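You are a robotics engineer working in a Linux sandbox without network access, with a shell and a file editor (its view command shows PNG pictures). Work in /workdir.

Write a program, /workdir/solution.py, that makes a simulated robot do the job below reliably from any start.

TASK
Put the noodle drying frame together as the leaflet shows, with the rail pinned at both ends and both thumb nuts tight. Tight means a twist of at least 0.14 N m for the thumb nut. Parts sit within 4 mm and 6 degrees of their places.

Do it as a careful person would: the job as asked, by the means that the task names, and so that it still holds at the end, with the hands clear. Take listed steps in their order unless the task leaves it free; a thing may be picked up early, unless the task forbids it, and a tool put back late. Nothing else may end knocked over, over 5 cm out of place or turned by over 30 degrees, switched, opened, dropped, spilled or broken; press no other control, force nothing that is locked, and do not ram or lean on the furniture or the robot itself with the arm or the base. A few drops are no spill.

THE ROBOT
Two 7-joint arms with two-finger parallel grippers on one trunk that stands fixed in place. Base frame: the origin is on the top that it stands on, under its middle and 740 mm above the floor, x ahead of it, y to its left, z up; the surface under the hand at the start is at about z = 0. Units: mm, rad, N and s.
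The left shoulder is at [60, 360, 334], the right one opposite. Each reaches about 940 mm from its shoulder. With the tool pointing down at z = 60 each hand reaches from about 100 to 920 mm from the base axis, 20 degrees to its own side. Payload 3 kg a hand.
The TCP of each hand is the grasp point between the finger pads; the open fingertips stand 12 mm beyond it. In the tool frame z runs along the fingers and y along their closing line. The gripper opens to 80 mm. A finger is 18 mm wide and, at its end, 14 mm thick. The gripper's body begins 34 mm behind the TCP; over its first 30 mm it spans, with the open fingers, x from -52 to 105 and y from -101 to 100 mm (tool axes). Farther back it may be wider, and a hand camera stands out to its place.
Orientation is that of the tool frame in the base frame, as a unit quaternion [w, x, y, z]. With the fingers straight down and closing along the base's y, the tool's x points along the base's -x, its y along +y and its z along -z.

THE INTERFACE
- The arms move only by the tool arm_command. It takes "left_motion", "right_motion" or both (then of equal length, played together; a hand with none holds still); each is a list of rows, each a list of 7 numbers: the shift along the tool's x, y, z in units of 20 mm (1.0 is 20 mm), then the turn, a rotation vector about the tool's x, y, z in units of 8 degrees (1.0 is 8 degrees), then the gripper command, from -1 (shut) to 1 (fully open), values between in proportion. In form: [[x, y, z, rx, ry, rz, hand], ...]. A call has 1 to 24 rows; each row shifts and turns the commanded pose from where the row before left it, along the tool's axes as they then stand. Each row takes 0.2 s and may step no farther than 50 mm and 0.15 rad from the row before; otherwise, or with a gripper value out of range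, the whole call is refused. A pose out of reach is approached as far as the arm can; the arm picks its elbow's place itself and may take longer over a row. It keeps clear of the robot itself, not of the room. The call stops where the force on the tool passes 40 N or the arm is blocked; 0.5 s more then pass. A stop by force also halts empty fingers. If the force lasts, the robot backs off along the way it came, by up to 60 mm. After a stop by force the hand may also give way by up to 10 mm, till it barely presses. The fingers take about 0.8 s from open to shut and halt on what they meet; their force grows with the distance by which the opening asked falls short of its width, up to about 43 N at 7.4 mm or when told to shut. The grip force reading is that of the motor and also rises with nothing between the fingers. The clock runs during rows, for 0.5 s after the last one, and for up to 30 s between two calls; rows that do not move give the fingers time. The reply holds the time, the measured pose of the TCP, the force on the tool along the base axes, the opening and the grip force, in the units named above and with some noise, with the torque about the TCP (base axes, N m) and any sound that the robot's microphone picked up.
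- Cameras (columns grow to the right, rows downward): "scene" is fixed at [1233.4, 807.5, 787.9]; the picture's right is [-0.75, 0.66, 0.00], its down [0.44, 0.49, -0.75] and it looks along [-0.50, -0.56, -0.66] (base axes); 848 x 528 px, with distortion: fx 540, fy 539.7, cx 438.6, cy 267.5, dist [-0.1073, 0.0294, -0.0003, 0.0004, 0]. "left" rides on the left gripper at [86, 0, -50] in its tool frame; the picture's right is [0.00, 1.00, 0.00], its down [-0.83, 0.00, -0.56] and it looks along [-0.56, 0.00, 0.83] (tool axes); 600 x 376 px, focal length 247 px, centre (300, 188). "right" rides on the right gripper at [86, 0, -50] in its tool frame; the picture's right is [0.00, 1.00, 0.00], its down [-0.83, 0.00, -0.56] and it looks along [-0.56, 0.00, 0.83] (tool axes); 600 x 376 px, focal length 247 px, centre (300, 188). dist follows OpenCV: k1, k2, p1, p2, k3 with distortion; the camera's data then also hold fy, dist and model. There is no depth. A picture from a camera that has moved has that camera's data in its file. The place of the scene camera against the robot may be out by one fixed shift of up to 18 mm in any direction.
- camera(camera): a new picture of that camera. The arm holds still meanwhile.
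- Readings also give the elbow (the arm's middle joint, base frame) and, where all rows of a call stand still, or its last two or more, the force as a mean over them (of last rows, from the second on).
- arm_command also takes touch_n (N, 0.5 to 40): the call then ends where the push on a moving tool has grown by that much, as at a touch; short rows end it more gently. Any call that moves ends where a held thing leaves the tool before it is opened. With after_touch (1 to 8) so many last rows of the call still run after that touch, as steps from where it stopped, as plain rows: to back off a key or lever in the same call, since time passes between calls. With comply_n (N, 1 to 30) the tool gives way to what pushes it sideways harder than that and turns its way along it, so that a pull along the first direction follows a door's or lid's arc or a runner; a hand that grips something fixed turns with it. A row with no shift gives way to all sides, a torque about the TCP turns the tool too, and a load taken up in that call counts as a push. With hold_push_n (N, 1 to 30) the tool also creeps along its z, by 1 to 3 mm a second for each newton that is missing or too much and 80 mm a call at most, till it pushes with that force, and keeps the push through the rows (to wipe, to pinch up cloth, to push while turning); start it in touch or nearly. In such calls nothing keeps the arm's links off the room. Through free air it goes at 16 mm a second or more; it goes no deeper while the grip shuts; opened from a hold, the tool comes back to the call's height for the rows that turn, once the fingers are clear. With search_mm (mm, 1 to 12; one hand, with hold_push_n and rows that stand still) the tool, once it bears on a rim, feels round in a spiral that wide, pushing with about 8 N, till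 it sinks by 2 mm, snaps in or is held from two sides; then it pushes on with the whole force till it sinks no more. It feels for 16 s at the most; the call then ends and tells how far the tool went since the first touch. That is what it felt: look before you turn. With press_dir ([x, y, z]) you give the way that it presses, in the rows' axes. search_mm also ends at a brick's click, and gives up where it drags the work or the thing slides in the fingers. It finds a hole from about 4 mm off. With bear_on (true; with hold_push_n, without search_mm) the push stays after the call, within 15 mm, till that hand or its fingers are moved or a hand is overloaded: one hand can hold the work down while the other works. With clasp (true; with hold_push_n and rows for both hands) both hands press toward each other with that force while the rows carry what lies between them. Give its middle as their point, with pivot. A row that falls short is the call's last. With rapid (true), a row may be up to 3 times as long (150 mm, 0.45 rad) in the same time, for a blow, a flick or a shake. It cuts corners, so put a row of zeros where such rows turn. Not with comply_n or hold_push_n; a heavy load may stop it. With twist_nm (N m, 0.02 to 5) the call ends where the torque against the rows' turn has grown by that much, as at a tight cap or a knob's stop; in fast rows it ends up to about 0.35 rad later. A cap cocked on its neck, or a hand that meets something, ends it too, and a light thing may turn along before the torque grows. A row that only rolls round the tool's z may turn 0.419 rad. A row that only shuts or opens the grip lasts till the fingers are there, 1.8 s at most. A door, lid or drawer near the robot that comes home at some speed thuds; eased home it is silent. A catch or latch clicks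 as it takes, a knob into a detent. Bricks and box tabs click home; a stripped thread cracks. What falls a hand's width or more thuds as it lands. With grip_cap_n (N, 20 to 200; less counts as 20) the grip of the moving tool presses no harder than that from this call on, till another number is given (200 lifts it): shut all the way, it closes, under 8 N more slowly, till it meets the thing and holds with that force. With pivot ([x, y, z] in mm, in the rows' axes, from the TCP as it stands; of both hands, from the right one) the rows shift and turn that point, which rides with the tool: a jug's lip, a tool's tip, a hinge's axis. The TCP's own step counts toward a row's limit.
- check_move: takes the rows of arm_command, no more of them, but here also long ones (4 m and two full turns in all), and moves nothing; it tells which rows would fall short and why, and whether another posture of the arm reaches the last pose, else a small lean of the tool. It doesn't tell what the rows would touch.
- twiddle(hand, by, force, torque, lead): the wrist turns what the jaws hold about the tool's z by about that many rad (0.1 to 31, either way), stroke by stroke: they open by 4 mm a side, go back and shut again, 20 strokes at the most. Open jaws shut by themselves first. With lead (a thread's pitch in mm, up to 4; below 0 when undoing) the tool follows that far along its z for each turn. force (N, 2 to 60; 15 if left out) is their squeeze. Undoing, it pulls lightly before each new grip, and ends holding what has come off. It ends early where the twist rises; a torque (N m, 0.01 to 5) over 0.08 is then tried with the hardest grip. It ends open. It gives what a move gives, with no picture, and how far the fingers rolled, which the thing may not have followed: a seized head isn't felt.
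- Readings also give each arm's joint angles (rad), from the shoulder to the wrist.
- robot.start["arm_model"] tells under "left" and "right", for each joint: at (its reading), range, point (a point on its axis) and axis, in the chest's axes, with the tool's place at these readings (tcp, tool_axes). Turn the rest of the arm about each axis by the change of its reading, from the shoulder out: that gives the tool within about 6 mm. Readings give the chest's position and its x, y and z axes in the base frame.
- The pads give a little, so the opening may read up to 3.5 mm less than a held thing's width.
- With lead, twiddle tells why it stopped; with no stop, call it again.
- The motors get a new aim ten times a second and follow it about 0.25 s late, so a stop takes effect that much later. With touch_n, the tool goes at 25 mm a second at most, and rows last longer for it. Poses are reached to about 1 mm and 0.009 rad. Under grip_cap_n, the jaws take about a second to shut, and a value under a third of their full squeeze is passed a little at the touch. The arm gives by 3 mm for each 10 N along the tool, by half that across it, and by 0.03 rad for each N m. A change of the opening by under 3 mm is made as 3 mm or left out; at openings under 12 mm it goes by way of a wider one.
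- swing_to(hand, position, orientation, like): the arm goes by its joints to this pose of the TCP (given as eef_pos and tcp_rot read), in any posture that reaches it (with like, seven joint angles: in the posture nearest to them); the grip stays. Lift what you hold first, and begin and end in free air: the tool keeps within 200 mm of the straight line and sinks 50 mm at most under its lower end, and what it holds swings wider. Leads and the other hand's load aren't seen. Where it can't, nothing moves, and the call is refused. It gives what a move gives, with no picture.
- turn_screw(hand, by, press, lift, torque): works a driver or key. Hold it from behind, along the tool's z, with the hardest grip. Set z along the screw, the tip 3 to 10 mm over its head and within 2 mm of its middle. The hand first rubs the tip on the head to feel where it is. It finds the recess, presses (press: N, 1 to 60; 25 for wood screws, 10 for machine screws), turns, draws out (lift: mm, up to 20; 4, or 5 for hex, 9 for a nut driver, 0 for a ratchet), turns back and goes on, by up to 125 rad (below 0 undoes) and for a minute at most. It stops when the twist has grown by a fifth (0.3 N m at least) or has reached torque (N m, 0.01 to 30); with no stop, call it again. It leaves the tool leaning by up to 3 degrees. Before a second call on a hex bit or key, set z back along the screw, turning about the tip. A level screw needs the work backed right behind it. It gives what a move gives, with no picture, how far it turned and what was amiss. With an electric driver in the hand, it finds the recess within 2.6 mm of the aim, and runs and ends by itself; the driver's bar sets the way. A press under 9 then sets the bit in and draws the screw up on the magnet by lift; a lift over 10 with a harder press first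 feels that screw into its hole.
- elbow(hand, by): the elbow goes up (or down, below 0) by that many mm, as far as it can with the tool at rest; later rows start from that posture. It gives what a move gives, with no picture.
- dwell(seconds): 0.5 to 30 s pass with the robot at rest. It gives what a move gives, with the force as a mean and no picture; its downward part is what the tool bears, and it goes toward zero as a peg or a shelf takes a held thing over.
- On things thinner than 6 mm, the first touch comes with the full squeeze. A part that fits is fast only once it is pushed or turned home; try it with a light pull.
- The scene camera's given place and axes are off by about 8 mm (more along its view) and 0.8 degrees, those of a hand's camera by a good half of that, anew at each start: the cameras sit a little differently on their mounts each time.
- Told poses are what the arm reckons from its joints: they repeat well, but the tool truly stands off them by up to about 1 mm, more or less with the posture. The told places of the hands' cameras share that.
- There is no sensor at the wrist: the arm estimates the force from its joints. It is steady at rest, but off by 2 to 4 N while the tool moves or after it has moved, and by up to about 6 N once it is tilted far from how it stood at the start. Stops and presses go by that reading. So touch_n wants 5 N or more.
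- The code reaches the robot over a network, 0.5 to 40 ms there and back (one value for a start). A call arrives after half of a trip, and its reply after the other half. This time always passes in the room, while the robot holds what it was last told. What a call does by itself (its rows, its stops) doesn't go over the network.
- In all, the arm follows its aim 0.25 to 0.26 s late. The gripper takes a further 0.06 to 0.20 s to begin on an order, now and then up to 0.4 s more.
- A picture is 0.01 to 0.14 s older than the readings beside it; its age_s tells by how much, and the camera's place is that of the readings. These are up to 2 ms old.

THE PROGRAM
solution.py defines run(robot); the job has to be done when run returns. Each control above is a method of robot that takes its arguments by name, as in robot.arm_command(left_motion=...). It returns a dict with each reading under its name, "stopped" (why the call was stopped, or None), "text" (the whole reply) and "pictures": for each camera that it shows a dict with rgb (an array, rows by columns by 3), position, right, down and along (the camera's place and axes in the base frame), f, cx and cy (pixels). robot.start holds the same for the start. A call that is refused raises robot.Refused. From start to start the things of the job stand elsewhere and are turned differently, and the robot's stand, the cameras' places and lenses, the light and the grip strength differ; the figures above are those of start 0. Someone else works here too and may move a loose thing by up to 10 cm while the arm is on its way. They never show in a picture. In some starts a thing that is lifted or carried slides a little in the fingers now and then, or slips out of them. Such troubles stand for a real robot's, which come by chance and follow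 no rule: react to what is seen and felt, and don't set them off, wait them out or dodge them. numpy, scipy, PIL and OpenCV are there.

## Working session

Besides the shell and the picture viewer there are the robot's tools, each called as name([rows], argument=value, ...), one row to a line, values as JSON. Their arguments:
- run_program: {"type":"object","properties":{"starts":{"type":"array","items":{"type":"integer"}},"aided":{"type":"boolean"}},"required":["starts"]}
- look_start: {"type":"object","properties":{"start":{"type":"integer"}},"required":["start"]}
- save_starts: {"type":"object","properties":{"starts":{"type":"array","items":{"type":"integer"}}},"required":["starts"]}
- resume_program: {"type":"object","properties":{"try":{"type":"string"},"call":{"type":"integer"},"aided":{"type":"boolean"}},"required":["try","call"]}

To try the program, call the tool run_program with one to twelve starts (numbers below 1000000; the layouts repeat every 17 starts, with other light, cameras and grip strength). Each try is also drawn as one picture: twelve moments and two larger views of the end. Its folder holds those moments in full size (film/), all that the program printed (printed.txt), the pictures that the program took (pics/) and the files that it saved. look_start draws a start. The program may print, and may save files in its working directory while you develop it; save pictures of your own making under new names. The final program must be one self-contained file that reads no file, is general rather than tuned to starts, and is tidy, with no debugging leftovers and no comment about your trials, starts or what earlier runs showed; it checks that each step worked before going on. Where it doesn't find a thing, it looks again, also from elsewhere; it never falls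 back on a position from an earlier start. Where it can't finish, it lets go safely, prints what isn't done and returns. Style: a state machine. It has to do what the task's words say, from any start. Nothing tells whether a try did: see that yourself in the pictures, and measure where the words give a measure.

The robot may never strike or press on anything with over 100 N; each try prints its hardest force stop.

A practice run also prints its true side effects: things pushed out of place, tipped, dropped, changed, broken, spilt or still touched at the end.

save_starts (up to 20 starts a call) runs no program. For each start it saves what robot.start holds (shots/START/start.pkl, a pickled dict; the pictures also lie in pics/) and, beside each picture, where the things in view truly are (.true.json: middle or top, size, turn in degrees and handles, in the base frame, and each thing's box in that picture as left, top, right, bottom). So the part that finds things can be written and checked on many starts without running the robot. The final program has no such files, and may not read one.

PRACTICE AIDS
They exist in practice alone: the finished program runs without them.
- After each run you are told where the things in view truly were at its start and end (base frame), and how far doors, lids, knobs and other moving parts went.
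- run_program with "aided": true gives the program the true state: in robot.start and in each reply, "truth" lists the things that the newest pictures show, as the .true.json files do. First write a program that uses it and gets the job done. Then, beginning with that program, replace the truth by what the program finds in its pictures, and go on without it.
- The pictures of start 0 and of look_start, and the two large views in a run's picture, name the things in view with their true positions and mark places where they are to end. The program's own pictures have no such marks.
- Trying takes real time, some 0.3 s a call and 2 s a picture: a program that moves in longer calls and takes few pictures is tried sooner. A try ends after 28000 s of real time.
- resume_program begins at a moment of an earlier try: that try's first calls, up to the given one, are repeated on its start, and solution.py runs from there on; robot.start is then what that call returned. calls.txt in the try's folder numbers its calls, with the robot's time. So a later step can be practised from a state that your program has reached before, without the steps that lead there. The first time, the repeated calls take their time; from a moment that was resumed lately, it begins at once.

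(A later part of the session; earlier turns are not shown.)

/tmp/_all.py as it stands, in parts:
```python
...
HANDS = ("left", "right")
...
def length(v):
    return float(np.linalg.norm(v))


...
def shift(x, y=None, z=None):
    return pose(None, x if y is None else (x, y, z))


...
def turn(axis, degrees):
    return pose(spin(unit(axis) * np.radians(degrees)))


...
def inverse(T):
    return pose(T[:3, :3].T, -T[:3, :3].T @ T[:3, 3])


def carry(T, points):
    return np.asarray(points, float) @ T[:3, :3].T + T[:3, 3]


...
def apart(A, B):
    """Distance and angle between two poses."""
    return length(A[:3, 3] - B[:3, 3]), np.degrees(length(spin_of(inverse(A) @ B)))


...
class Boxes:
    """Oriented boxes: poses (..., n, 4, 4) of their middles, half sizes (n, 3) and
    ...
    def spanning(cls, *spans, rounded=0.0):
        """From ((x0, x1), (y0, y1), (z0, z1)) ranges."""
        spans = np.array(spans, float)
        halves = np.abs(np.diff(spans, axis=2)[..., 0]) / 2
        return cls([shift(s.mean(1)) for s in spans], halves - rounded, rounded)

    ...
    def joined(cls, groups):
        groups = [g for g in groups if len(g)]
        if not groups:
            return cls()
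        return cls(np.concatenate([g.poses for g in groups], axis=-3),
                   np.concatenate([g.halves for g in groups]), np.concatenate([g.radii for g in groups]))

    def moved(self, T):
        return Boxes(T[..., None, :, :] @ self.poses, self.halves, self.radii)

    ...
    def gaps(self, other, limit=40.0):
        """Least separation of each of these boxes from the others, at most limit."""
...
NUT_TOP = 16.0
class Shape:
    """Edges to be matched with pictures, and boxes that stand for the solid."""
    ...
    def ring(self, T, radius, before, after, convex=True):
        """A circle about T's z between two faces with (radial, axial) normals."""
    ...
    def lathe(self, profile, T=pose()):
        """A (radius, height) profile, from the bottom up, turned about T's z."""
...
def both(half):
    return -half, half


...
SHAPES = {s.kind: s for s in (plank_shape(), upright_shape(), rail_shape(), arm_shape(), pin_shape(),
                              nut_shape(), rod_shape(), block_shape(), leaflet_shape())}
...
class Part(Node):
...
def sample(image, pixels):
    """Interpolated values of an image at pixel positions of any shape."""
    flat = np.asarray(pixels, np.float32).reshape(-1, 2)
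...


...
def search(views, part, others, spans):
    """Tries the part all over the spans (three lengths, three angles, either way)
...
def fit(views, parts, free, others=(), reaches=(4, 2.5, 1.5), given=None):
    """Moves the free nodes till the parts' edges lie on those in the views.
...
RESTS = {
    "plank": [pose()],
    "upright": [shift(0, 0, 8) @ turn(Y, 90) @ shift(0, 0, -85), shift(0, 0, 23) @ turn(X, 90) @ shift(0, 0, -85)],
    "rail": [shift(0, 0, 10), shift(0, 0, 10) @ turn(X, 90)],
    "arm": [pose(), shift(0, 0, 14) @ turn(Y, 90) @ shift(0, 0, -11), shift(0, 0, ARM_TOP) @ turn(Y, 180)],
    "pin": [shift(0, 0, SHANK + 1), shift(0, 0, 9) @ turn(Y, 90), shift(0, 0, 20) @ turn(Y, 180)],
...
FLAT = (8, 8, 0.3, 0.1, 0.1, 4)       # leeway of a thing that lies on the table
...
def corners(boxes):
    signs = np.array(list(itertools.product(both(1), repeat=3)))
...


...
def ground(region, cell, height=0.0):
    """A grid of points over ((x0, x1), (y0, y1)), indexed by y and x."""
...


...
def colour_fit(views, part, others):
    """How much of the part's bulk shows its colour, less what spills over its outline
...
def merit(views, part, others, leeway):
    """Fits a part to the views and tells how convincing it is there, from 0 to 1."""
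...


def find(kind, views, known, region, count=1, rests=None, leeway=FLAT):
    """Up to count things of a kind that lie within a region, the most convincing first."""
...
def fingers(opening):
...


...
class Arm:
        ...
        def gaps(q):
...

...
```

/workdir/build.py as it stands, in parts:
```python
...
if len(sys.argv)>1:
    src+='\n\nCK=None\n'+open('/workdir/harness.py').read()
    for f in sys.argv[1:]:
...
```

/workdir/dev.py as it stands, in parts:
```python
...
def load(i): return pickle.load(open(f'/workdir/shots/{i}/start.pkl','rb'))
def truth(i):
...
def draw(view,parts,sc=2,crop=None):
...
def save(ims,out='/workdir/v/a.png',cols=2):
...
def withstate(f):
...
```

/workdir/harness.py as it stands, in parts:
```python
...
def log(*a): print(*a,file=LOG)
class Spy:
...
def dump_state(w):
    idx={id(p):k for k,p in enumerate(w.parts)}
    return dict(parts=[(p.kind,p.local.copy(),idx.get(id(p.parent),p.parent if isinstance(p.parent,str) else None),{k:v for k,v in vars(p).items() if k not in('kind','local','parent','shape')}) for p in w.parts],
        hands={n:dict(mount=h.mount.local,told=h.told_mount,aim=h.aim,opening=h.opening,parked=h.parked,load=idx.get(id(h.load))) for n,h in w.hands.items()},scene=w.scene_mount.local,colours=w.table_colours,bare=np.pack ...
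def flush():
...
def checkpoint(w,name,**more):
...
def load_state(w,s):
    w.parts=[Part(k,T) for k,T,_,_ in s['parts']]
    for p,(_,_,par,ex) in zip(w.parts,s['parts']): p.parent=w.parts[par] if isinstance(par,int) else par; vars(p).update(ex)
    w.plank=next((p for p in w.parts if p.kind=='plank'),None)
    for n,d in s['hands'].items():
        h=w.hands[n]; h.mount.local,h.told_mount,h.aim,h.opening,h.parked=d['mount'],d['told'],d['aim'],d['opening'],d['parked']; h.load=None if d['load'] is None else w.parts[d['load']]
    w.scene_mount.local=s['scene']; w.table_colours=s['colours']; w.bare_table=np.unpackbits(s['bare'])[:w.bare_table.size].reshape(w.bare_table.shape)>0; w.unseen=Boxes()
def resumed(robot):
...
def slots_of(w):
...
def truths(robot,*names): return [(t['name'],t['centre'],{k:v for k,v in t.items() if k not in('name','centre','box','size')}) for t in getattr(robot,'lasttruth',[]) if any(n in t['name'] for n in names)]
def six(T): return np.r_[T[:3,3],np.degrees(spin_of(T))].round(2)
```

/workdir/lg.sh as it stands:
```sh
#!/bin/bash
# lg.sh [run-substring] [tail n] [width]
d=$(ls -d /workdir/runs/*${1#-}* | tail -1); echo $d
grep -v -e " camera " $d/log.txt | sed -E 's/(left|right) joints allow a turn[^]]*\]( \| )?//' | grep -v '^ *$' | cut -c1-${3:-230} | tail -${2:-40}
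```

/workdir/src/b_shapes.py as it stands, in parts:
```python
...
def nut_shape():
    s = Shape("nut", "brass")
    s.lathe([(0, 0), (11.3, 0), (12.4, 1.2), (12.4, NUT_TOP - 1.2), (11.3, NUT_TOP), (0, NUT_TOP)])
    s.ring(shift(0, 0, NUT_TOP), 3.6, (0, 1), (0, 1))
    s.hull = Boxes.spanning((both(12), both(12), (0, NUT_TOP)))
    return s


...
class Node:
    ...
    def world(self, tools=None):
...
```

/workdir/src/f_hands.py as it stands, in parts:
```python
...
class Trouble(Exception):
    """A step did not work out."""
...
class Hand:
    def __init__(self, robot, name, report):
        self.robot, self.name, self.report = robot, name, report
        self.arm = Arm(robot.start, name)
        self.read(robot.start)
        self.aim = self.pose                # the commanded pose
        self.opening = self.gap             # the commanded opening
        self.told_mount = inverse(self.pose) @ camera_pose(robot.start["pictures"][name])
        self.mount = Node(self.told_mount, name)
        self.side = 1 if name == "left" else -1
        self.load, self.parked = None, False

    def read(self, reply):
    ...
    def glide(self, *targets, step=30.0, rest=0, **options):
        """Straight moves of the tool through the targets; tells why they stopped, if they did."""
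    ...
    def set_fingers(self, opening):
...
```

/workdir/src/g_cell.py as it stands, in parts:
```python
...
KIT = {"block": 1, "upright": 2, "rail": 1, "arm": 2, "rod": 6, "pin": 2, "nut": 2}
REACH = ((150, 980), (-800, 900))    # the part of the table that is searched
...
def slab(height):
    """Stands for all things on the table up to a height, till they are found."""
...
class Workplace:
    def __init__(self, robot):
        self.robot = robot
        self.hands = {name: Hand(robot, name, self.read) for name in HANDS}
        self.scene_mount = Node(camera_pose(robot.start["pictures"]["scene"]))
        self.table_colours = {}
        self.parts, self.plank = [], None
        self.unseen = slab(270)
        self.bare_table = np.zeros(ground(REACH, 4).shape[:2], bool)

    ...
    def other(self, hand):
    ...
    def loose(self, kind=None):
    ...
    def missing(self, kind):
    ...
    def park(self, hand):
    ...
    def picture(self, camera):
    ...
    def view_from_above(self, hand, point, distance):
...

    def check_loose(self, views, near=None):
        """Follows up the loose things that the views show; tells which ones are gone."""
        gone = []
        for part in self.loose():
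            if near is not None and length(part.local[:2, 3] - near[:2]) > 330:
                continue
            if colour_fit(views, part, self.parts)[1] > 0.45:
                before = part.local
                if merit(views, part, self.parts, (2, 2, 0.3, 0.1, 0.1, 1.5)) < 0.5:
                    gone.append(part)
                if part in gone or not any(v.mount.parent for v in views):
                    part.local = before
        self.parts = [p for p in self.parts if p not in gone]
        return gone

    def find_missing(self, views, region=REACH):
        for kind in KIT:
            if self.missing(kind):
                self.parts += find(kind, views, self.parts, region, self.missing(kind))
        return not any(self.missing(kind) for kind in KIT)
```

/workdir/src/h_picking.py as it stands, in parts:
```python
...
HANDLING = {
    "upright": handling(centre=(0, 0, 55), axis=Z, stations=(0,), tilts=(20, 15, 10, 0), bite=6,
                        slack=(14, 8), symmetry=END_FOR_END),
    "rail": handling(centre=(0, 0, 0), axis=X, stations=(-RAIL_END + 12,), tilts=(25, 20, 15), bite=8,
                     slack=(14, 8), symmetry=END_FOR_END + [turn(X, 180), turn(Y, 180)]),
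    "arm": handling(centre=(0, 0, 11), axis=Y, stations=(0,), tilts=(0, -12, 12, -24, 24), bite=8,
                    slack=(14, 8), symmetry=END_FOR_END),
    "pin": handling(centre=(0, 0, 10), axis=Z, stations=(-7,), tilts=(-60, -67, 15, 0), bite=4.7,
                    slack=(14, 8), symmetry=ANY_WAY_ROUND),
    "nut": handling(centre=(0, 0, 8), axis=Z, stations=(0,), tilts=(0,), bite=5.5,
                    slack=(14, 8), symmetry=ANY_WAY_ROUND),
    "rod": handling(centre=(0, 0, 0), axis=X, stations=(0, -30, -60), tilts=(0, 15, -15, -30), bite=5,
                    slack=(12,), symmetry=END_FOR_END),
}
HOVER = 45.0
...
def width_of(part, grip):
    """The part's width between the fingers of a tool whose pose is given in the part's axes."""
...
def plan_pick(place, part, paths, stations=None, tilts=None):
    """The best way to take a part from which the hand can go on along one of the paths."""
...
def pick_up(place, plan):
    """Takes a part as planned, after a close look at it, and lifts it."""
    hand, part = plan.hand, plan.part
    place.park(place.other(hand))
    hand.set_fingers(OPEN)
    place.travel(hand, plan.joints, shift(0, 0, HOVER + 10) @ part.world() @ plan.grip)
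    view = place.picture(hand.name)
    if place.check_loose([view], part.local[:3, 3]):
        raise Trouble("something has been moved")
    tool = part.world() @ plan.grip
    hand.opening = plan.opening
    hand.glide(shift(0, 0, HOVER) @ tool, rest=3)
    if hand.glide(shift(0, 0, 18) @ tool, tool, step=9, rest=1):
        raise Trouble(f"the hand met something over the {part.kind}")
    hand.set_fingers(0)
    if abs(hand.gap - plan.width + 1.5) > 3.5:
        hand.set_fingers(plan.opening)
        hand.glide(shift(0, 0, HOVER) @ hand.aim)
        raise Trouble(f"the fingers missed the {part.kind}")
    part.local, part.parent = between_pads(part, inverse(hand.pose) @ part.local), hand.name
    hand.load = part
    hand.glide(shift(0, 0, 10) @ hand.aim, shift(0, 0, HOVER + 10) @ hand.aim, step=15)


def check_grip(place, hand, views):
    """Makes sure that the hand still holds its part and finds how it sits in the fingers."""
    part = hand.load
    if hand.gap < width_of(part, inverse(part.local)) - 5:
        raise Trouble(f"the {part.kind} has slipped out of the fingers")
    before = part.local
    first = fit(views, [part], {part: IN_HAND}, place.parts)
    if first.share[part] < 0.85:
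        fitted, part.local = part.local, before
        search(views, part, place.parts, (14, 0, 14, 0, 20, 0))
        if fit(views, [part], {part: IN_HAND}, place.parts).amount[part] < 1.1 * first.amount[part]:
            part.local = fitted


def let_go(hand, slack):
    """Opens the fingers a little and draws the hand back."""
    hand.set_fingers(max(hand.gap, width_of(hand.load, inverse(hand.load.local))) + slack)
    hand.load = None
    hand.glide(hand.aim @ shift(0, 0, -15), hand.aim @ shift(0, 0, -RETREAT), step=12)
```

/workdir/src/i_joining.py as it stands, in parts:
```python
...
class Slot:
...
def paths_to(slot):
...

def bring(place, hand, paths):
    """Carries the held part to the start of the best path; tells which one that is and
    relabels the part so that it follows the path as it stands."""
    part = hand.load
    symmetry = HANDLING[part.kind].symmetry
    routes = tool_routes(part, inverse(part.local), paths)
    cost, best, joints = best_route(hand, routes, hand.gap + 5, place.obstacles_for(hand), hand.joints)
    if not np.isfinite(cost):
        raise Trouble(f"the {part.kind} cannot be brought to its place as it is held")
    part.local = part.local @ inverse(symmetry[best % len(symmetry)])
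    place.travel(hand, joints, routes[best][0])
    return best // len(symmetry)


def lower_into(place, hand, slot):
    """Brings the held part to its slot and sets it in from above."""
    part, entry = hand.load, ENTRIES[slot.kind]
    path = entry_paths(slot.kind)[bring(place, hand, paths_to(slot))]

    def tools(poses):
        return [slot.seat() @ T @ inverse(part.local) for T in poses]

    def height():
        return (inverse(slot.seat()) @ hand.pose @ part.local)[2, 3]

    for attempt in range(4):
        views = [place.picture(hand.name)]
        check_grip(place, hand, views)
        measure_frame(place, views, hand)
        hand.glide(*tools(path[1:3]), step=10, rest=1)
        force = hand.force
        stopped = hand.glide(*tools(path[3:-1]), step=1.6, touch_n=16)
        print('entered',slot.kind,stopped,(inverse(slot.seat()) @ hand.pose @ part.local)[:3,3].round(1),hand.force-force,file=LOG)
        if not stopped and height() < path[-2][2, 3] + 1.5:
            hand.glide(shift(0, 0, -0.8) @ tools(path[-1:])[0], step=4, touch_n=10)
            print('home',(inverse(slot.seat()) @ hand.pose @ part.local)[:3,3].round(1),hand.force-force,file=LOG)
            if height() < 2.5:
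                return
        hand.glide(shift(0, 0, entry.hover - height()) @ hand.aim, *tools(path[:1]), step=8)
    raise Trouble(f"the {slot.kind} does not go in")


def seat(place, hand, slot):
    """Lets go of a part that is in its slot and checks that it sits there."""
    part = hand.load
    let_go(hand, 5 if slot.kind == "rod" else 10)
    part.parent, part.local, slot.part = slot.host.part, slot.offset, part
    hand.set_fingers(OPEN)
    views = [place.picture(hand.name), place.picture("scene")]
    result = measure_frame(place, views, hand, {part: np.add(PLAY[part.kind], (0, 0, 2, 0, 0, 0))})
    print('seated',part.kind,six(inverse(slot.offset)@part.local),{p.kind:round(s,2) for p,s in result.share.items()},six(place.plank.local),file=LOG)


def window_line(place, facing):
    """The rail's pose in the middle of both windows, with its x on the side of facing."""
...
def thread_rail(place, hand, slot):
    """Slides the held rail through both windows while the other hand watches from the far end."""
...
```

View /workdir/v/a.png

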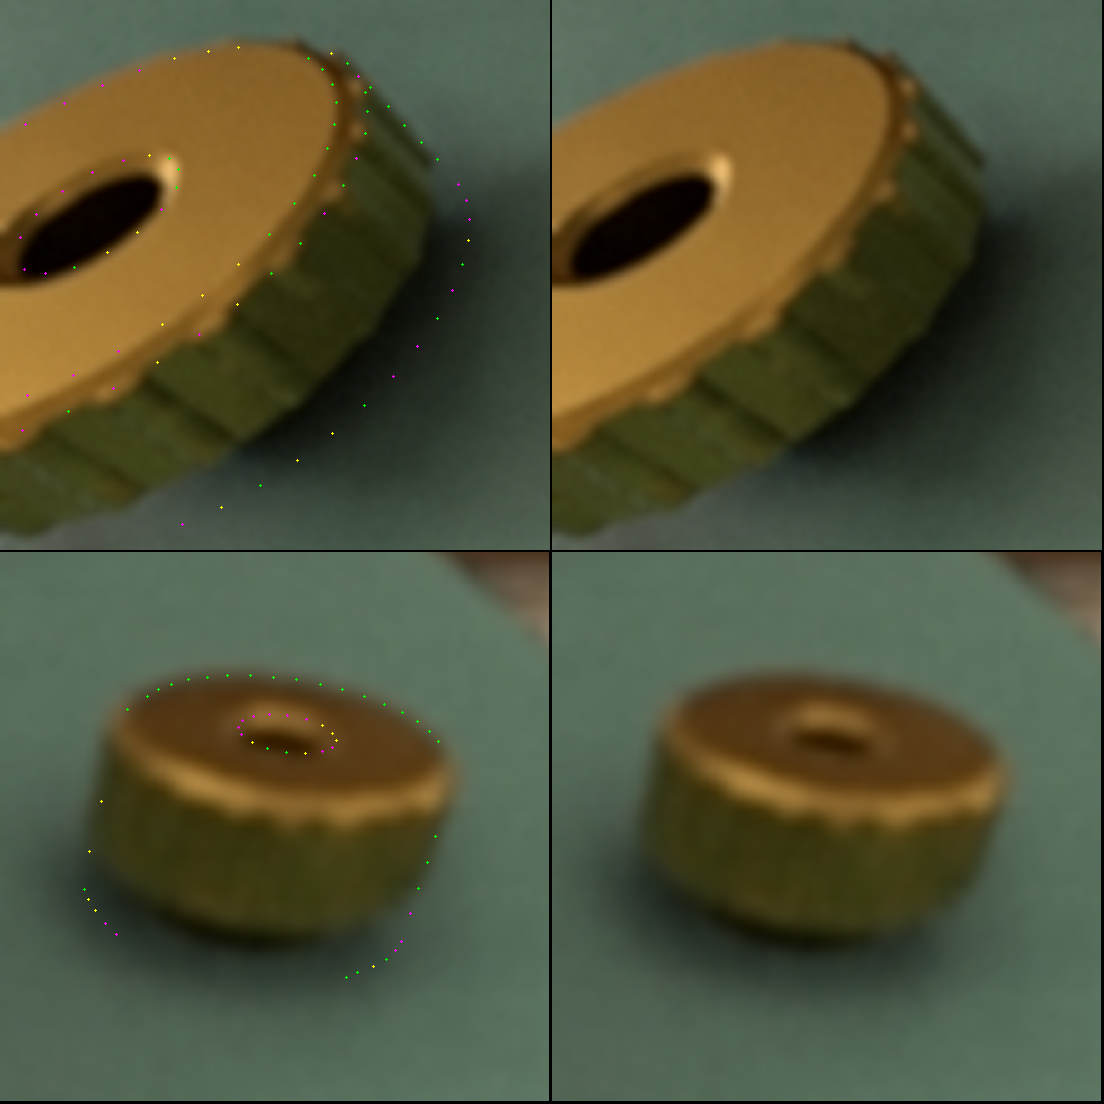

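```bash
cd /workdir && cat > t13.py <<'E'
from dev import *
v,P=withstate('runs/011_start2/v067r.pkl')
def mk(zb,rh,R,ch,hole):
    s = Shape("nut", "brass")
    s.lathe([(0, 0), (rh, 0),(rh,zb), (R, zb), (R, NUT_TOP-ch), (R-ch, NUT_TOP), (0, NUT_TOP)])
    s.ring(shift(0, 0, NUT_TOP-(3.9-hole)), hole, (0, 1), (0, 1))
    s.hull = Boxes.spanning((both(12), both(12), (0, NUT_TOP)))
    return s
n2=[p for p in P if p.kind=='nut' and p.local[0,3]>800][0]
res=[]
for a in itertools.product((4,4.5,5,5.5,6),(6,7,8,9),(12,12.3,12.6),(.7,1.1),(3.1,3.9)):
    SHAPES['nut']=mk(*a)
    ns=[Part('nut',shift(669,-49.8,0)),Part('nut',n2.local)]
    r=fit([v],ns,dict.fromkeys(ns,FLAT),[],(4,2))
    res.append((sum(r.share.values()),a,[round(x,2) for x in r.share.values()],ns))
res.sort(key=lambda r:-r[0])
for r in res[:8]: print(r[:3])
n,n2=res[0][3]
save([i[::-1,::-1] for i in [draw(v,[n],4,(490,0,600,110)),draw(v,[n2],7,(165,198,226,259))]],cols=2)
E
python3 t13.py
```

```text
(np.float64(1.741964793477115), (6, 6, 12.6, 1.1, 3.1), [np.float64(0.77), np.float64(0.97)])
(np.float64(1.7284193678167021), (6, 7, 12.6, 1.1, 3.1), [np.float64(0.73), np.float64(1.0)])
(np.float64(1.7194690803645072), (5.5, 6, 12.6, 0.7, 3.1), [np.float64(0.76), np.float64(0.96)])
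(np.float64(1.7168814049792522), (5.5, 6, 12.6, 1.1, 3.1), [np.float64(0.77), np.float64(0.95)])
(np.float64(1.7168246215451495), (5.5, 8, 12.6, 1.1, 3.9), [np.float64(0.79), np.float64(0.93)])
(np.float64(1.7098901343539334), (5.5, 8, 12.6, 1.1, 3.1), [np.float64(0.74), np.float64(0.97)])
(np.float64(1.7045070435738696), (5.5, 7, 12.6, 1.1, 3.1), [np.float64(0.71), np.float64(0.99)])
(np.float64(1.6907167936779826), (5.5, 7, 12.6, 0.7, 3.1), [np.float64(0.69), np.float64(1.0)])
```

View /workdir/v/a.png

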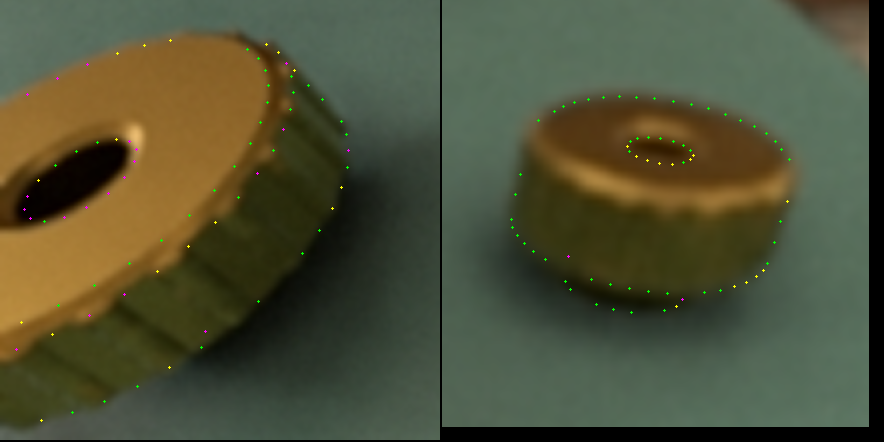

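```bash
cd /workdir && python3 - <<'E'
s=open('src/b_shapes.py').read()
s=s.replace('''    s.lathe([(0, 0), (11.3, 0), (12.4, 1.2), (12.4, NUT_TOP - 1.2), (11.3, NUT_TOP), (0, NUT_TOP)])
    s.ring(shift(0, 0, NUT_TOP), 3.6, (0, 1), (0, 1))''','''    s.lathe([(0, 0), (7, 0), (7, 5.5), (12.5, 5.5), (12.5, NUT_TOP - 1), (11.5, NUT_TOP), (0, NUT_TOP)])
    s.ring(shift(0, 0, NUT_TOP - 0.8), 3.1, (0, 1), (0, 1))''')
open('src/b_shapes.py','w').write(s)

s=open('src/f_hands.py').read()
s=s.replace('''            self.aim = self.pose
        return reply
''','''            self.aim = self.pose
        if self.load and self.gap < self.held_width - 5:
            raise Trouble(f"the {self.load.kind} has slipped out of the fingers")
        return reply
''')
s=s.replace("self.load, self.parked = None, False","self.load, self.held_width, self.parked = None, 0.0, False")
open('src/f_hands.py','w').write(s)

s=open('src/g_cell.py').read()
i=s.index('    def check_loose')
s=s[:i]+'''    def check_loose(self, views, near=None):
        """Follows up the loose things that the views show and forgets those that are gone."""
        gone = []
        for part in self.loose():
            if near is not None and length(part.local[:2, 3] - near[:2]) > 330:
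                continue
            if colour_fit(views, part, self.parts)[1] > 0.45:
                before = part.local
                if merit(views, part, self.parts, (2, 2, 0.3, 0.1, 0.1, 1.5)) < 0.5:
                    gone.append(part)
                part.local = before
        for part in gone:
            self.forget(part)
        return gone

    def forget(self, part):
        self.last_seen = part.world(self.tools())[:3, 3]
        self.parts.remove(part)

    def find_missing(self, views, region=REACH):
        for kind in KIT:
            if self.missing(kind):
                self.parts += find(kind, views, self.parts, region, self.missing(kind))
        return not any(self.missing(kind) for kind in KIT)

    def seek(self):
        """Looks for the missing things, from over where one was last seen and then from elsewhere."""
        x, y, _ = self.last_seen
        spots = [(x, y), (x - 130, y - 130), (x - 130, y + 130), (600, 170), (600, -170), (600, 500), (600, -500)]
        self.unseen = slab(60)
        for x, y in spots:
            hand = self.hands["left" if y > 0 else "right"]
            try:
                self.park(self.other(hand))
                views = [self.view_from_above(hand, (min(x, 800), y, 0), 350), self.picture("scene")]
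            except Trouble:
                continue
            self.check_loose(views)
            if self.find_missing(views):
                break
        self.unseen, self.last_seen = Boxes(), None
'''
s=s.replace("        self.parts, self.plank = [], None\n","        self.parts, self.plank = [], None\n        self.last_seen = None               # where a thing was that has gone missing\n")
open('src/g_cell.py','w').write(s)

s=open('src/h_picking.py').read()
s=s.replace('''    view = place.picture(hand.name)
    if place.check_loose([view], part.local[:3, 3]):
        raise Trouble("something has been moved")
    tool =''','''    views = [place.picture(hand.name), place.picture("scene")]
    search(views[:1], part, place.parts, (4, 4, 0, 0, 0, 0))
    fit(views[:1], [part], {part: (3, 3, 0.7, 0.1, 0.1, 2)}, place.parts)
    if place.check_loose(views, part.local[:3, 3]):
        raise Trouble("something has been moved")
    tool =''')
s=s.replace("    hand.load = part\n","    hand.load, hand.held_width = part, hand.gap\n")
s=s.replace('''    """Makes sure that the hand still holds its part and finds how it sits in the fingers."""
    part = hand.load
    if hand.gap < width_of(part, inverse(part.local)) - 5:
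        raise Trouble(f"the {part.kind} has slipped out of the fingers")
    before = part.local
''','''    """Finds how the held part sits in the fingers."""
    part = hand.load
    before = part.local
''')
s=s.replace('''    hand.set_fingers(max(hand.gap, width_of(hand.load, inverse(hand.load.local))) + slack)
    hand.load = None
''','''    part, hand.load = hand.load, None
    hand.set_fingers(max(hand.gap, width_of(part, inverse(part.local))) + slack)
''')
s+='''

def set_down_path(rest):
    return [shift(0, 0, rise) @ rest for rise in (HOVER, 20, 0)]


def spare_rests(place, part):
    """Poses in which a part would rest on bare table with room round it, the handiest first."""
    rest = RESTS[part.kind][1 if part.kind == "rod" else 0]
    inner = cv2.erode(cv2.dilate(place.bare_table.astype(np.uint8), np.ones((11, 11))), np.ones((35, 35)))
    spots = ground(REACH, 4)[::9, ::9][inner[::9, ::9] > 0]
    yaws = (0,) if part.kind in ("pin", "nut") else range(0, 360 if part.kind == "upright" else 180, 45)
    rests = np.array([shift(spot) @ turn(Z, yaw) @ rest for spot in spots for yaw in yaws])
    others = Boxes.joined([p.shape.hull.moved(p.world()) for p in place.parts if p is not part and p.parent not in HANDS])
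    room = part.shape.hull.moved(rests).gaps(others, 110).min(1)
    on_table = [sample(inner, (carry(T, corners(part.shape.hull).reshape(-1, 3))[:, :2] - np.array(REACH)[:, 0]) / 4).all()
                for T in rests]
    costs = np.abs(rests[:, 0, 3] - 620) + np.abs(rests[:, 1, 3]) / 2 - 2.5 * room
    return [rests[k] for k in np.argsort(costs) if room[k] > 35 and on_table[k]]


def plan_relay(place, part, paths):
    """A way to move a part to a spot from which it can be taken along one of the paths."""
    h, others, tried = HANDLING[part.kind], [p for p in place.parts if p is not part], []
    for rest in spare_rests(place, part):
        if len(tried) > 24:
            break
        if any(apart(rest, T)[0] < 70 and apart(rest, T)[1] < 20 for T in tried):
            continue
        tried.append(rest)
        there = Part(part.kind, rest)
        place.parts, before = others + [there], place.parts
        onward = plan_pick(place, there, paths)
        place.parts = before
        if onward:
            plan = plan_pick(place, part, [set_down_path(rest)], h.stations, h.tilts + h.reaching)
            if plan:
                plan.rest = rest
                return plan
    return None


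def set_down(place, hand, rests):
    """Puts the held part down on the table in one of the poses."""
    part = hand.load
    rest = rests[bring(place, hand, [set_down_path(T) for T in rests])]
    check_grip(place, hand, [place.picture(hand.name)])
    tool = rest @ inverse(part.local)
    hand.glide(shift(0, 0, 8) @ tool, step=12)
    hand.glide(shift(0, 0, -1) @ tool, step=3, touch_n=6, rest=1)
    let_go(hand, 12)
    part.local, part.parent = rest, None
'''
s=s.replace('''stations=(0,), tilts=(20, 15, 10, 0), bite=6,
                        slack''','''stations=(0,), tilts=(20, 15, 10, 0), reaching=(-20, -40),
                        bite=6, slack''')
s=s.replace('''tilts=(25, 20, 15), bite=8,
                     slack''','''tilts=(25, 20, 15), reaching=(0, -25),
                     bite=8, slack''')
s=s.replace('''tilts=(0, -12, 12, -24, 24), bite=8,
                    slack''','''tilts=(0, -12, 12, -24, 24), reaching=(-40,),
                    bite=8, slack''')
s=s.replace('''tilts=(-60, -67, 15, 0), bite=4.7,
                    slack''','''tilts=(-60, -67, 15, 0), reaching=(-30, -45),
                    bite=4.7, slack''')
s=s.replace('''tilts=(0,), bite=5.5,
                    slack''','''tilts=(0,), reaching=(-20, 20, -35, -45),
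                    bite=5.5, slack''')
s=s.replace('''tilts=(0, 15, -15, -30), bite=5,
                    slack''','''tilts=(0, 15, -15, -30), reaching=(-40,),
                    bite=5, slack''')
j=open('src/i_joining.py').read()
a=j.index('def bring'); b=j.index('def lower_into')
s=s.replace('def set_down_path',j[a:b]+'def set_down_path')
open('src/i_joining.py','w').write(j[:a]+j[b:])
open('src/h_picking.py','w').write(s)
h=open('harness.py').read()
h=h.replace("parked=h.parked,","parked=h.parked,held=h.held_width,").replace("h.load=None if","h.held_width=d.get('held',0); h.load=None if")
open('harness.py','w').write(h)
E
cat > x5.py <<'E'
def run(robot):
    robot=Spy(robot)
    try:
        w,ck=resumed(robot)
        slots=slots_of(w); slot=slots[2]
        for k in range(3):
            try:
                plan=plan_pick(w,w.loose('rail')[0],paths_to(slot)); log(plan.hand.name,plan.cost,six(plan.grip)); pick_up(w,plan); hand=plan.hand
                break
            except Trouble as e:
                log('TROUBLE',e); w.seek(); log([(p.kind,p.local[:3,3]) for p in w.loose('nut')])
        check_grip(w,hand,[w.picture(hand.name)]); log('inhand',six(hand.load.local))
        checkpoint(w,'railheld')
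        thread_rail(w,hand,slot)
        log(truths(robot,'frame'))
        checkpoint(w,'threaded')
    finally: flush()
E
python3 build.py x5.py runs/010_start2/ck_uprights.pkl
```

```text
resume at call 66
1896 lines
```

resume_program(try="010_start2", call=66, aided=true)

```text
start 2: the program ran to its end; ended at 151 s after 64 calls; force stops 0; side effects: nr rail is still touched; picture: runs/012_start2/film.png
truly, at the start (base frame, mm): frame plank middle [645.0, 156.0, 14.0], turned 82.0 degrees; frame upright middle [691.0, 377.0, 8.0], turned 0.0 degrees; notched arm middle [739.0, 521.0, 11.0], turned -87.0 degrees; locking pin middle [817.0, 202.0, 26.0], turned 90.0 degrees; frame upright middle [690.0, 448.0, 8.0], turned 3.0 degrees; notched arm middle [617.0, 631.0, 11.0], turned 87.0 degrees; locking pin middle [850.0, 311.0, 24.0], turned 171.0 degrees; frame rail middle [762.0, 149.0, 10.0], turned 87.0 degrees; drying rod middle [691.0, -308.0, 16.0], turned 175.0 degrees; drying rod middle [694.0, -268.0, 16.0], turned 175.0 degrees; drying rod middle [699.0, -224.0, 16.0], turned 175.0 degrees; drying rod middle [703.0, -183.0, 16.0], turned 175.0 degrees; drying rod middle [707.0, -141.0, 16.0], turned 175.0 degrees; drying rod middle [711.0, -99.0, 16.0], turned 175.0 degrees; thumb nut middle [747.0, -43.0, 8.0], turned -110.0 degrees; thumb nut middle [833.0, 67.0, 8.0], turned -143.0 degrees
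truly, at the end (base frame, mm): frame plank middle [646.0, 156.0, 14.0], turned 82.0 degrees; frame upright middle [661.0, 270.0, 118.0], turned -98.0 degrees; notched arm middle [739.0, 521.0, 11.0], turned -87.0 degrees; locking pin middle [817.0, 202.0, 26.0], turned 90.0 degrees; frame upright middle [632.0, 46.0, 119.0], turned -98.0 degrees; notched arm middle [617.0, 631.0, 11.0], turned 87.0 degrees; locking pin middle [850.0, 311.0, 24.0], turned 171.0 degrees; frame rail middle [645.0, 139.0, 98.0], turned 83.0 degrees; drying rod middle [691.0, -308.0, 16.0], turned 175.0 degrees; drying rod middle [694.0, -268.0, 16.0], turned 175.0 degrees; drying rod middle [699.0, -224.0, 16.0], turned 175.0 degrees; drying rod middle [703.0, -183.0, 16.0], turned 175.0 degrees; drying rod middle [707.0, -141.0, 16.0], turned 175.0 degrees; drying rod middle [711.0, -99.0, 16.0], turned 175.0 degrees; thumb nut middle [669.0, -49.0, 8.0], turned -100.0 degrees; thumb nut middle [833.0, 67.0, 8.0], turned -143.0 degrees
```

```bash
cd /workdir && ./lg.sh - 90 420 | grep -v '= v'
```

```text
/workdir/runs/012_start2
right 2.6436451264061622 [-140.     -0.03    7.06    0.05  160.03    0.3 ]
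#67 t=99.2 swing l [329.8, 720.1, 380.1] F[0.6, 0.0, -0.5] gap 79.8 {'dq': 0.048} 
#68 t=100.9 arm_c r [329.8, -719.7, 379.8] F[-0.4, 0.3, -0.8] gap 80.0 {'rows': 2} 
#69 t=103.0 swing r [708.3, -463.4, 234.2] F[-0.5, 1.1, -0.1] gap 80.0 {'dq': 0.017} 
#70 t=105.2 swing r [754.8, 9.8, 71.8] F[-0.8, 0.1, -0.8] gap 80.0 {'dq': 0.01} 
TROUBLE something has been moved
#73 t=107.8 swing r [795.5, 6.3, 443.1] F[0.3, 0.8, -1.2] gap 80.0 {'dq': 0.028} 
#74 t=109.6 swing r [724.0, -3.8, 260.1] F[0.5, 1.4, -1.3] gap 80.0 {'dq': 0.005} 
[('nut', array([832.54,  66.51,   0.35])), ('nut', array([668.6 , -49.34,   0.  ]))]
right 2.402218515605749 [-140.     -0.03    6.63    0.05  160.03    0.3 ]
#77 t=112.3 arm_c r [723.9, -3.7, 260.0] F[0.4, 1.4, -1.2] gap 80.0 {'rows': 2} 
#78 t=114.4 swing r [796.2, 5.0, 443.1] F[0.4, 1.9, -0.9] gap 80.0 {'dq': 0.012} 
#79 t=116.0 swing r [755.0, 8.3, 72.0] F[-0.5, 0.4, 0.4] gap 80.0 {'dq': 0.004} 
#82 t=118.3 arm_c r [755.2, 8.1, 61.8] F[-0.7, -0.4, 0.2] gap 34.5 {'rows': 4} 
#83 t=120.0 arm_c r [755.2, 7.7, 16.7] F[-0.4, -0.1, -0.7] gap 34.5 {'rows': 6} 
#84 t=121.4 arm_c r [755.2, 7.7, 16.7] F[-0.6, -0.1, -0.5] gap 19.9 {'rows': 2} 
#85 t=122.9 arm_c r [755.0, 7.8, 72.5] F[-0.5, -0.1, -0.4] gap 19.9 {'rows': 5} 
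inhand [-128.65   -0.78   52.65    0.5  -160.24   -0.04]
CHECKPOINT railheld call 86 cpu 4.6
#87 t=126.2 swing r [583.4, -291.3, 439.8] F[0.2, 0.8, -1.5] gap 19.9 {'dq': 0.049} 
#88 t=128.1 swing r [583.3, -291.0, 103.8] F[-0.3, 0.5, -0.9] gap 19.9 {'dq': 0.029} 
#89 t=131.7 swing l [694.0, 359.6, 95.9] F[0.3, -0.3, 0.3] gap 79.8 {'dq': 0.014} 
  look {'plank': 0.97, 'upright': 0.97, 'rail': 0.87} rail [-164.31    0.74    0.31    0.17   -0.04   -0.08] inhand [-126.4    -0.31   51.53    0.41 -160.26    0.05] plank [645.07 156.43  -0.08  -0.01   0.    82.11] [array([-115.67,    0.1 ,   28.36,    0.23,    0.42,    0.77]), array([115.26,   0.21,  28.8 ,   0.03,  -0.12,   0.38])]
#94 t=133.2 arm_c r [586.1, -277.2, 103.2] F[0.4, -0.1, -2.1] gap 19.9 {'rows': 3} 
  look {'plank': 0.97, 'upright': 0.98, 'rail': 0.88} rail [-151.7    -0.08   -0.32    0.25    0.04   -0.04] inhand [-124.98   -0.31   50.86    0.46 -160.23    0.14] plank [645.   156.39  -0.11  -0.01   0.    82.1 ] [array([-115.68,    0.1 ,   28.18,    0.19,    0.38,    0.91]), array([115.07,   0.22,  28.7 ,   0.01,  -0.04,   0.63])]
#98 t=134.7 arm_c r [588.0, -262.5, 103.1] F[-0.3, 0.5, -1.1] gap 19.9 {'rows': 3} 
  look {'plank': 0.97, 'upright': 0.98, 'rail': 0.88} rail [-134.16   -0.19   -0.54    0.34   -0.02   -0.08] inhand [-127.08   -0.51   51.9     0.54 -160.24    0.26] plank [645.   156.48  -0.12  -0.01   0.01  82.11] [array([-115.67,    0.12,   28.24,    0.2 ,    0.34,    1.03]), array([114.92,   0.22,  28.6 ,   0.02,  -0.05,   0.58])]
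#102 t=136.1 arm_c r [588.8, -256.4, 103.9] F[0.3, -0.4, -0.8] gap 19.9 {'rows': 2} 
  look {'plank': 0.97, 'upright': 0.98, 'rail': 0.9} rail [-125.87   -0.46    0.4     0.31   -0.2    -0.02] inhand [-128.99   -0.62   52.44    0.49 -160.41    0.24] plank [645.08 156.49   0.04  -0.01   0.01  82.1 ] [array([-115.7 ,    0.16,   28.17,    0.14,    0.32,    1.12]), array([114.84,   0.23,  28.51,   0.04,  -0.01,   0.63])]
#106 t=137.6 arm_c r [589.4, -247.2, 104.2] F[-0.5, -0.9, -1.8] gap 19.9 {'rows': 3} 
  look {'plank': 0.97, 'upright': 0.98, 'rail': 0.88} rail [-116.99    0.7     0.76    0.36   -0.19   -0.04] inhand [-129.12   -0.6    52.63    0.47 -160.37    0.3 ] plank [645.1  156.56   0.1   -0.01   0.01  82.11] [array([-115.72,    0.12,   28.14,    0.22,    0.36,    1.17]), array([114.8 ,   0.25,  28.42,   0.04,  -0.01,   0.58])]
#110 t=143.3 arm_c r [616.8, -58.4, 104.3] F[-1.1, -0.9, -0.8] gap 19.9 {'rows': 24} 
#111 t=144.3 arm_c r [617.9, -49.6, 104.4] F[-0.6, 0.1, -1.2] gap 19.9 {'rows': 2} 
  look {'plank': 0.97, 'upright': 0.97, 'rail': 0.83} rail [81.6  -0.6  -0.1   0.11  0.03 -0.1 ] inhand [-128.76   -0.4    52.55    0.35 -160.37    0.25] plank [644.83 156.51  -0.72   0.01  -0.02  82.2 ] [array([-115.67,   -0.14,   28.47,    0.37,    2.1 ,    1.21]), array([114.76,   0.22,  28.39,   0.04,  -0.05,   0.57])]
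#115 t=145.8 arm_c r [620.0, -36.1, 104.2] F[-1.9, -0.4, -0.2] gap 19.9 {'rows': 3} 
  look {'plank': 0.96, 'upright': 0.97, 'rail': 0.87} rail [95.15  0.14  0.27  0.17 -0.09  0.04] inhand [-128.67   -0.11   52.23    0.2  -160.43    0.35] plank [644.89 156.64  -0.68   0.01  -0.02  82.18] [array([-115.7 ,   -0.22,   28.65,    0.48,    2.31,    1.16]), array([114.72,   0.21,  28.37,   0.07,  -0.03,   0.52])]
#119 t=147.3 arm_c r [621.6, -26.9, 104.1] F[-2.1, 0.3, 0.7] gap 19.9 {'rows': 3} 
  look {'plank': 0.97, 'upright': 0.98, 'rail': 0.81} rail [104.35   0.08   0.75   0.24  -0.16   0.08] inhand [-128.53   -0.13   51.94    0.23 -160.49    0.38] plank [644.75 156.41  -0.9    0.01  -0.03  82.22] [array([-115.79,   -0.28,   28.75,    0.5 ,    2.11,    1.24]), array([114.73,   0.18,  28.34,   0.05,   0.19,   0.6 ])]
#123 t=149.2 arm_c r [622.8, -16.5, 103.9] F[-2.4, -1.3, 2.0] gap 19.9 {'rows': 3} 
  look {'plank': 0.95, 'upright': 0.96, 'rail': 0.84} rail [113.     0.14   0.42   0.34  -0.3   -0.  ] inhand [-128.38   -0.13   51.83    0.27 -160.49    0.43] plank [644.77 156.37  -0.93   0.01  -0.02  82.24] [array([-115.78,   -0.22,   29.58,    0.77,    2.58,    1.1 ]), array([114.95,   0.19,  28.62,   0.05,   1.31,   0.51])]
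#127 t=150.7 arm_c r [625.4, -1.5, 104.5] F[-2.3, -1.3, 0.7] gap 19.9 {'rows': 3} 
  look {'plank': 0.97, 'upright': 0.98, 'rail': 0.86} rail [129.38  -0.4    1.08   0.42  -0.4   -0.14] inhand [-128.47   -0.07   51.78    0.25 -160.53    0.57] plank [644.84 156.22  -1.     0.02  -0.03  82.24] [array([-115.83,   -0.21,   30.08,    1.26,    2.69,    1.17]), array([114.96,   0.09,  28.26,   0.05,   0.24,   0.56])]
[('frame plank', [646.0, 156.0, 14.0], {'yaw': 82.0, 'tilt': 0, 'foot_top_z': [0.0, 28.0]}), ('frame upright', [661.0, 270.0, 118.0], {'yaw': -98.0, 'tilt': 0, 'foot_top_z': [2.0, 235.0]}), ('frame upright', [632.0, 46.0, 119.0], {'yaw': -98.0, 'tilt': 2, 'foot_top_z': [2.0, 236.0]}), ('frame rail', [645.0, 139.0, 98.0], {'yaw': 83.0, 'tilt': 0, 'foot_top_z': [88.0, 109.0]})]
CHECKPOINT threaded call 130 cpu 8.7
```

```bash
cd /workdir && ls runs/012_start2 | grep '^v' | tr '\n' ' '; python3 -c "
from dev import *
for t in truth(2): print(t['name'],t.get('size'))
" | sort -u; python3 sv.py 012 2 600 71:220,120,380,330 73:200,130,400,376 74 81:200,100,400,300
```

```text
v067r.pkl v068s.pkl v069r.pkl v070s.pkl v071r.pkl v072s.pkl v073r.pkl v074l.pkl v075r.pkl v076l.pkl v077s.pkl v078r.pkl v079l.pkl v080s.pkl v081r.pkl v082l.pkl v083s.pkl v084r.pkl v085l.pkl v086s.pkl v087r.pkl v088l.pkl v089s.pkl v090r.pkl v091l.pkl v092s.pkl v093r.pkl v094l.pkl v095s.pkl v096r.pkl v097l.pkl v098s.pkl v099r.pkl v100l.pkl v101s.pkl v102r.pkl v103l.pkl v104s.pkl drying rod [300.0, 12.0, 12.0]
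frame plank [300.0, 120.0, 28.0]
frame rail [304.0, 20.0, 20.0]
frame upright [16.0, 46.0, 232.0]
locking pin [18.0, 18.0, 48.0]
notched arm [28.0, 216.0, 22.0]
thumb nut [25.0, 25.0, 16.0]
ok /workdir/runs/012_start2
```

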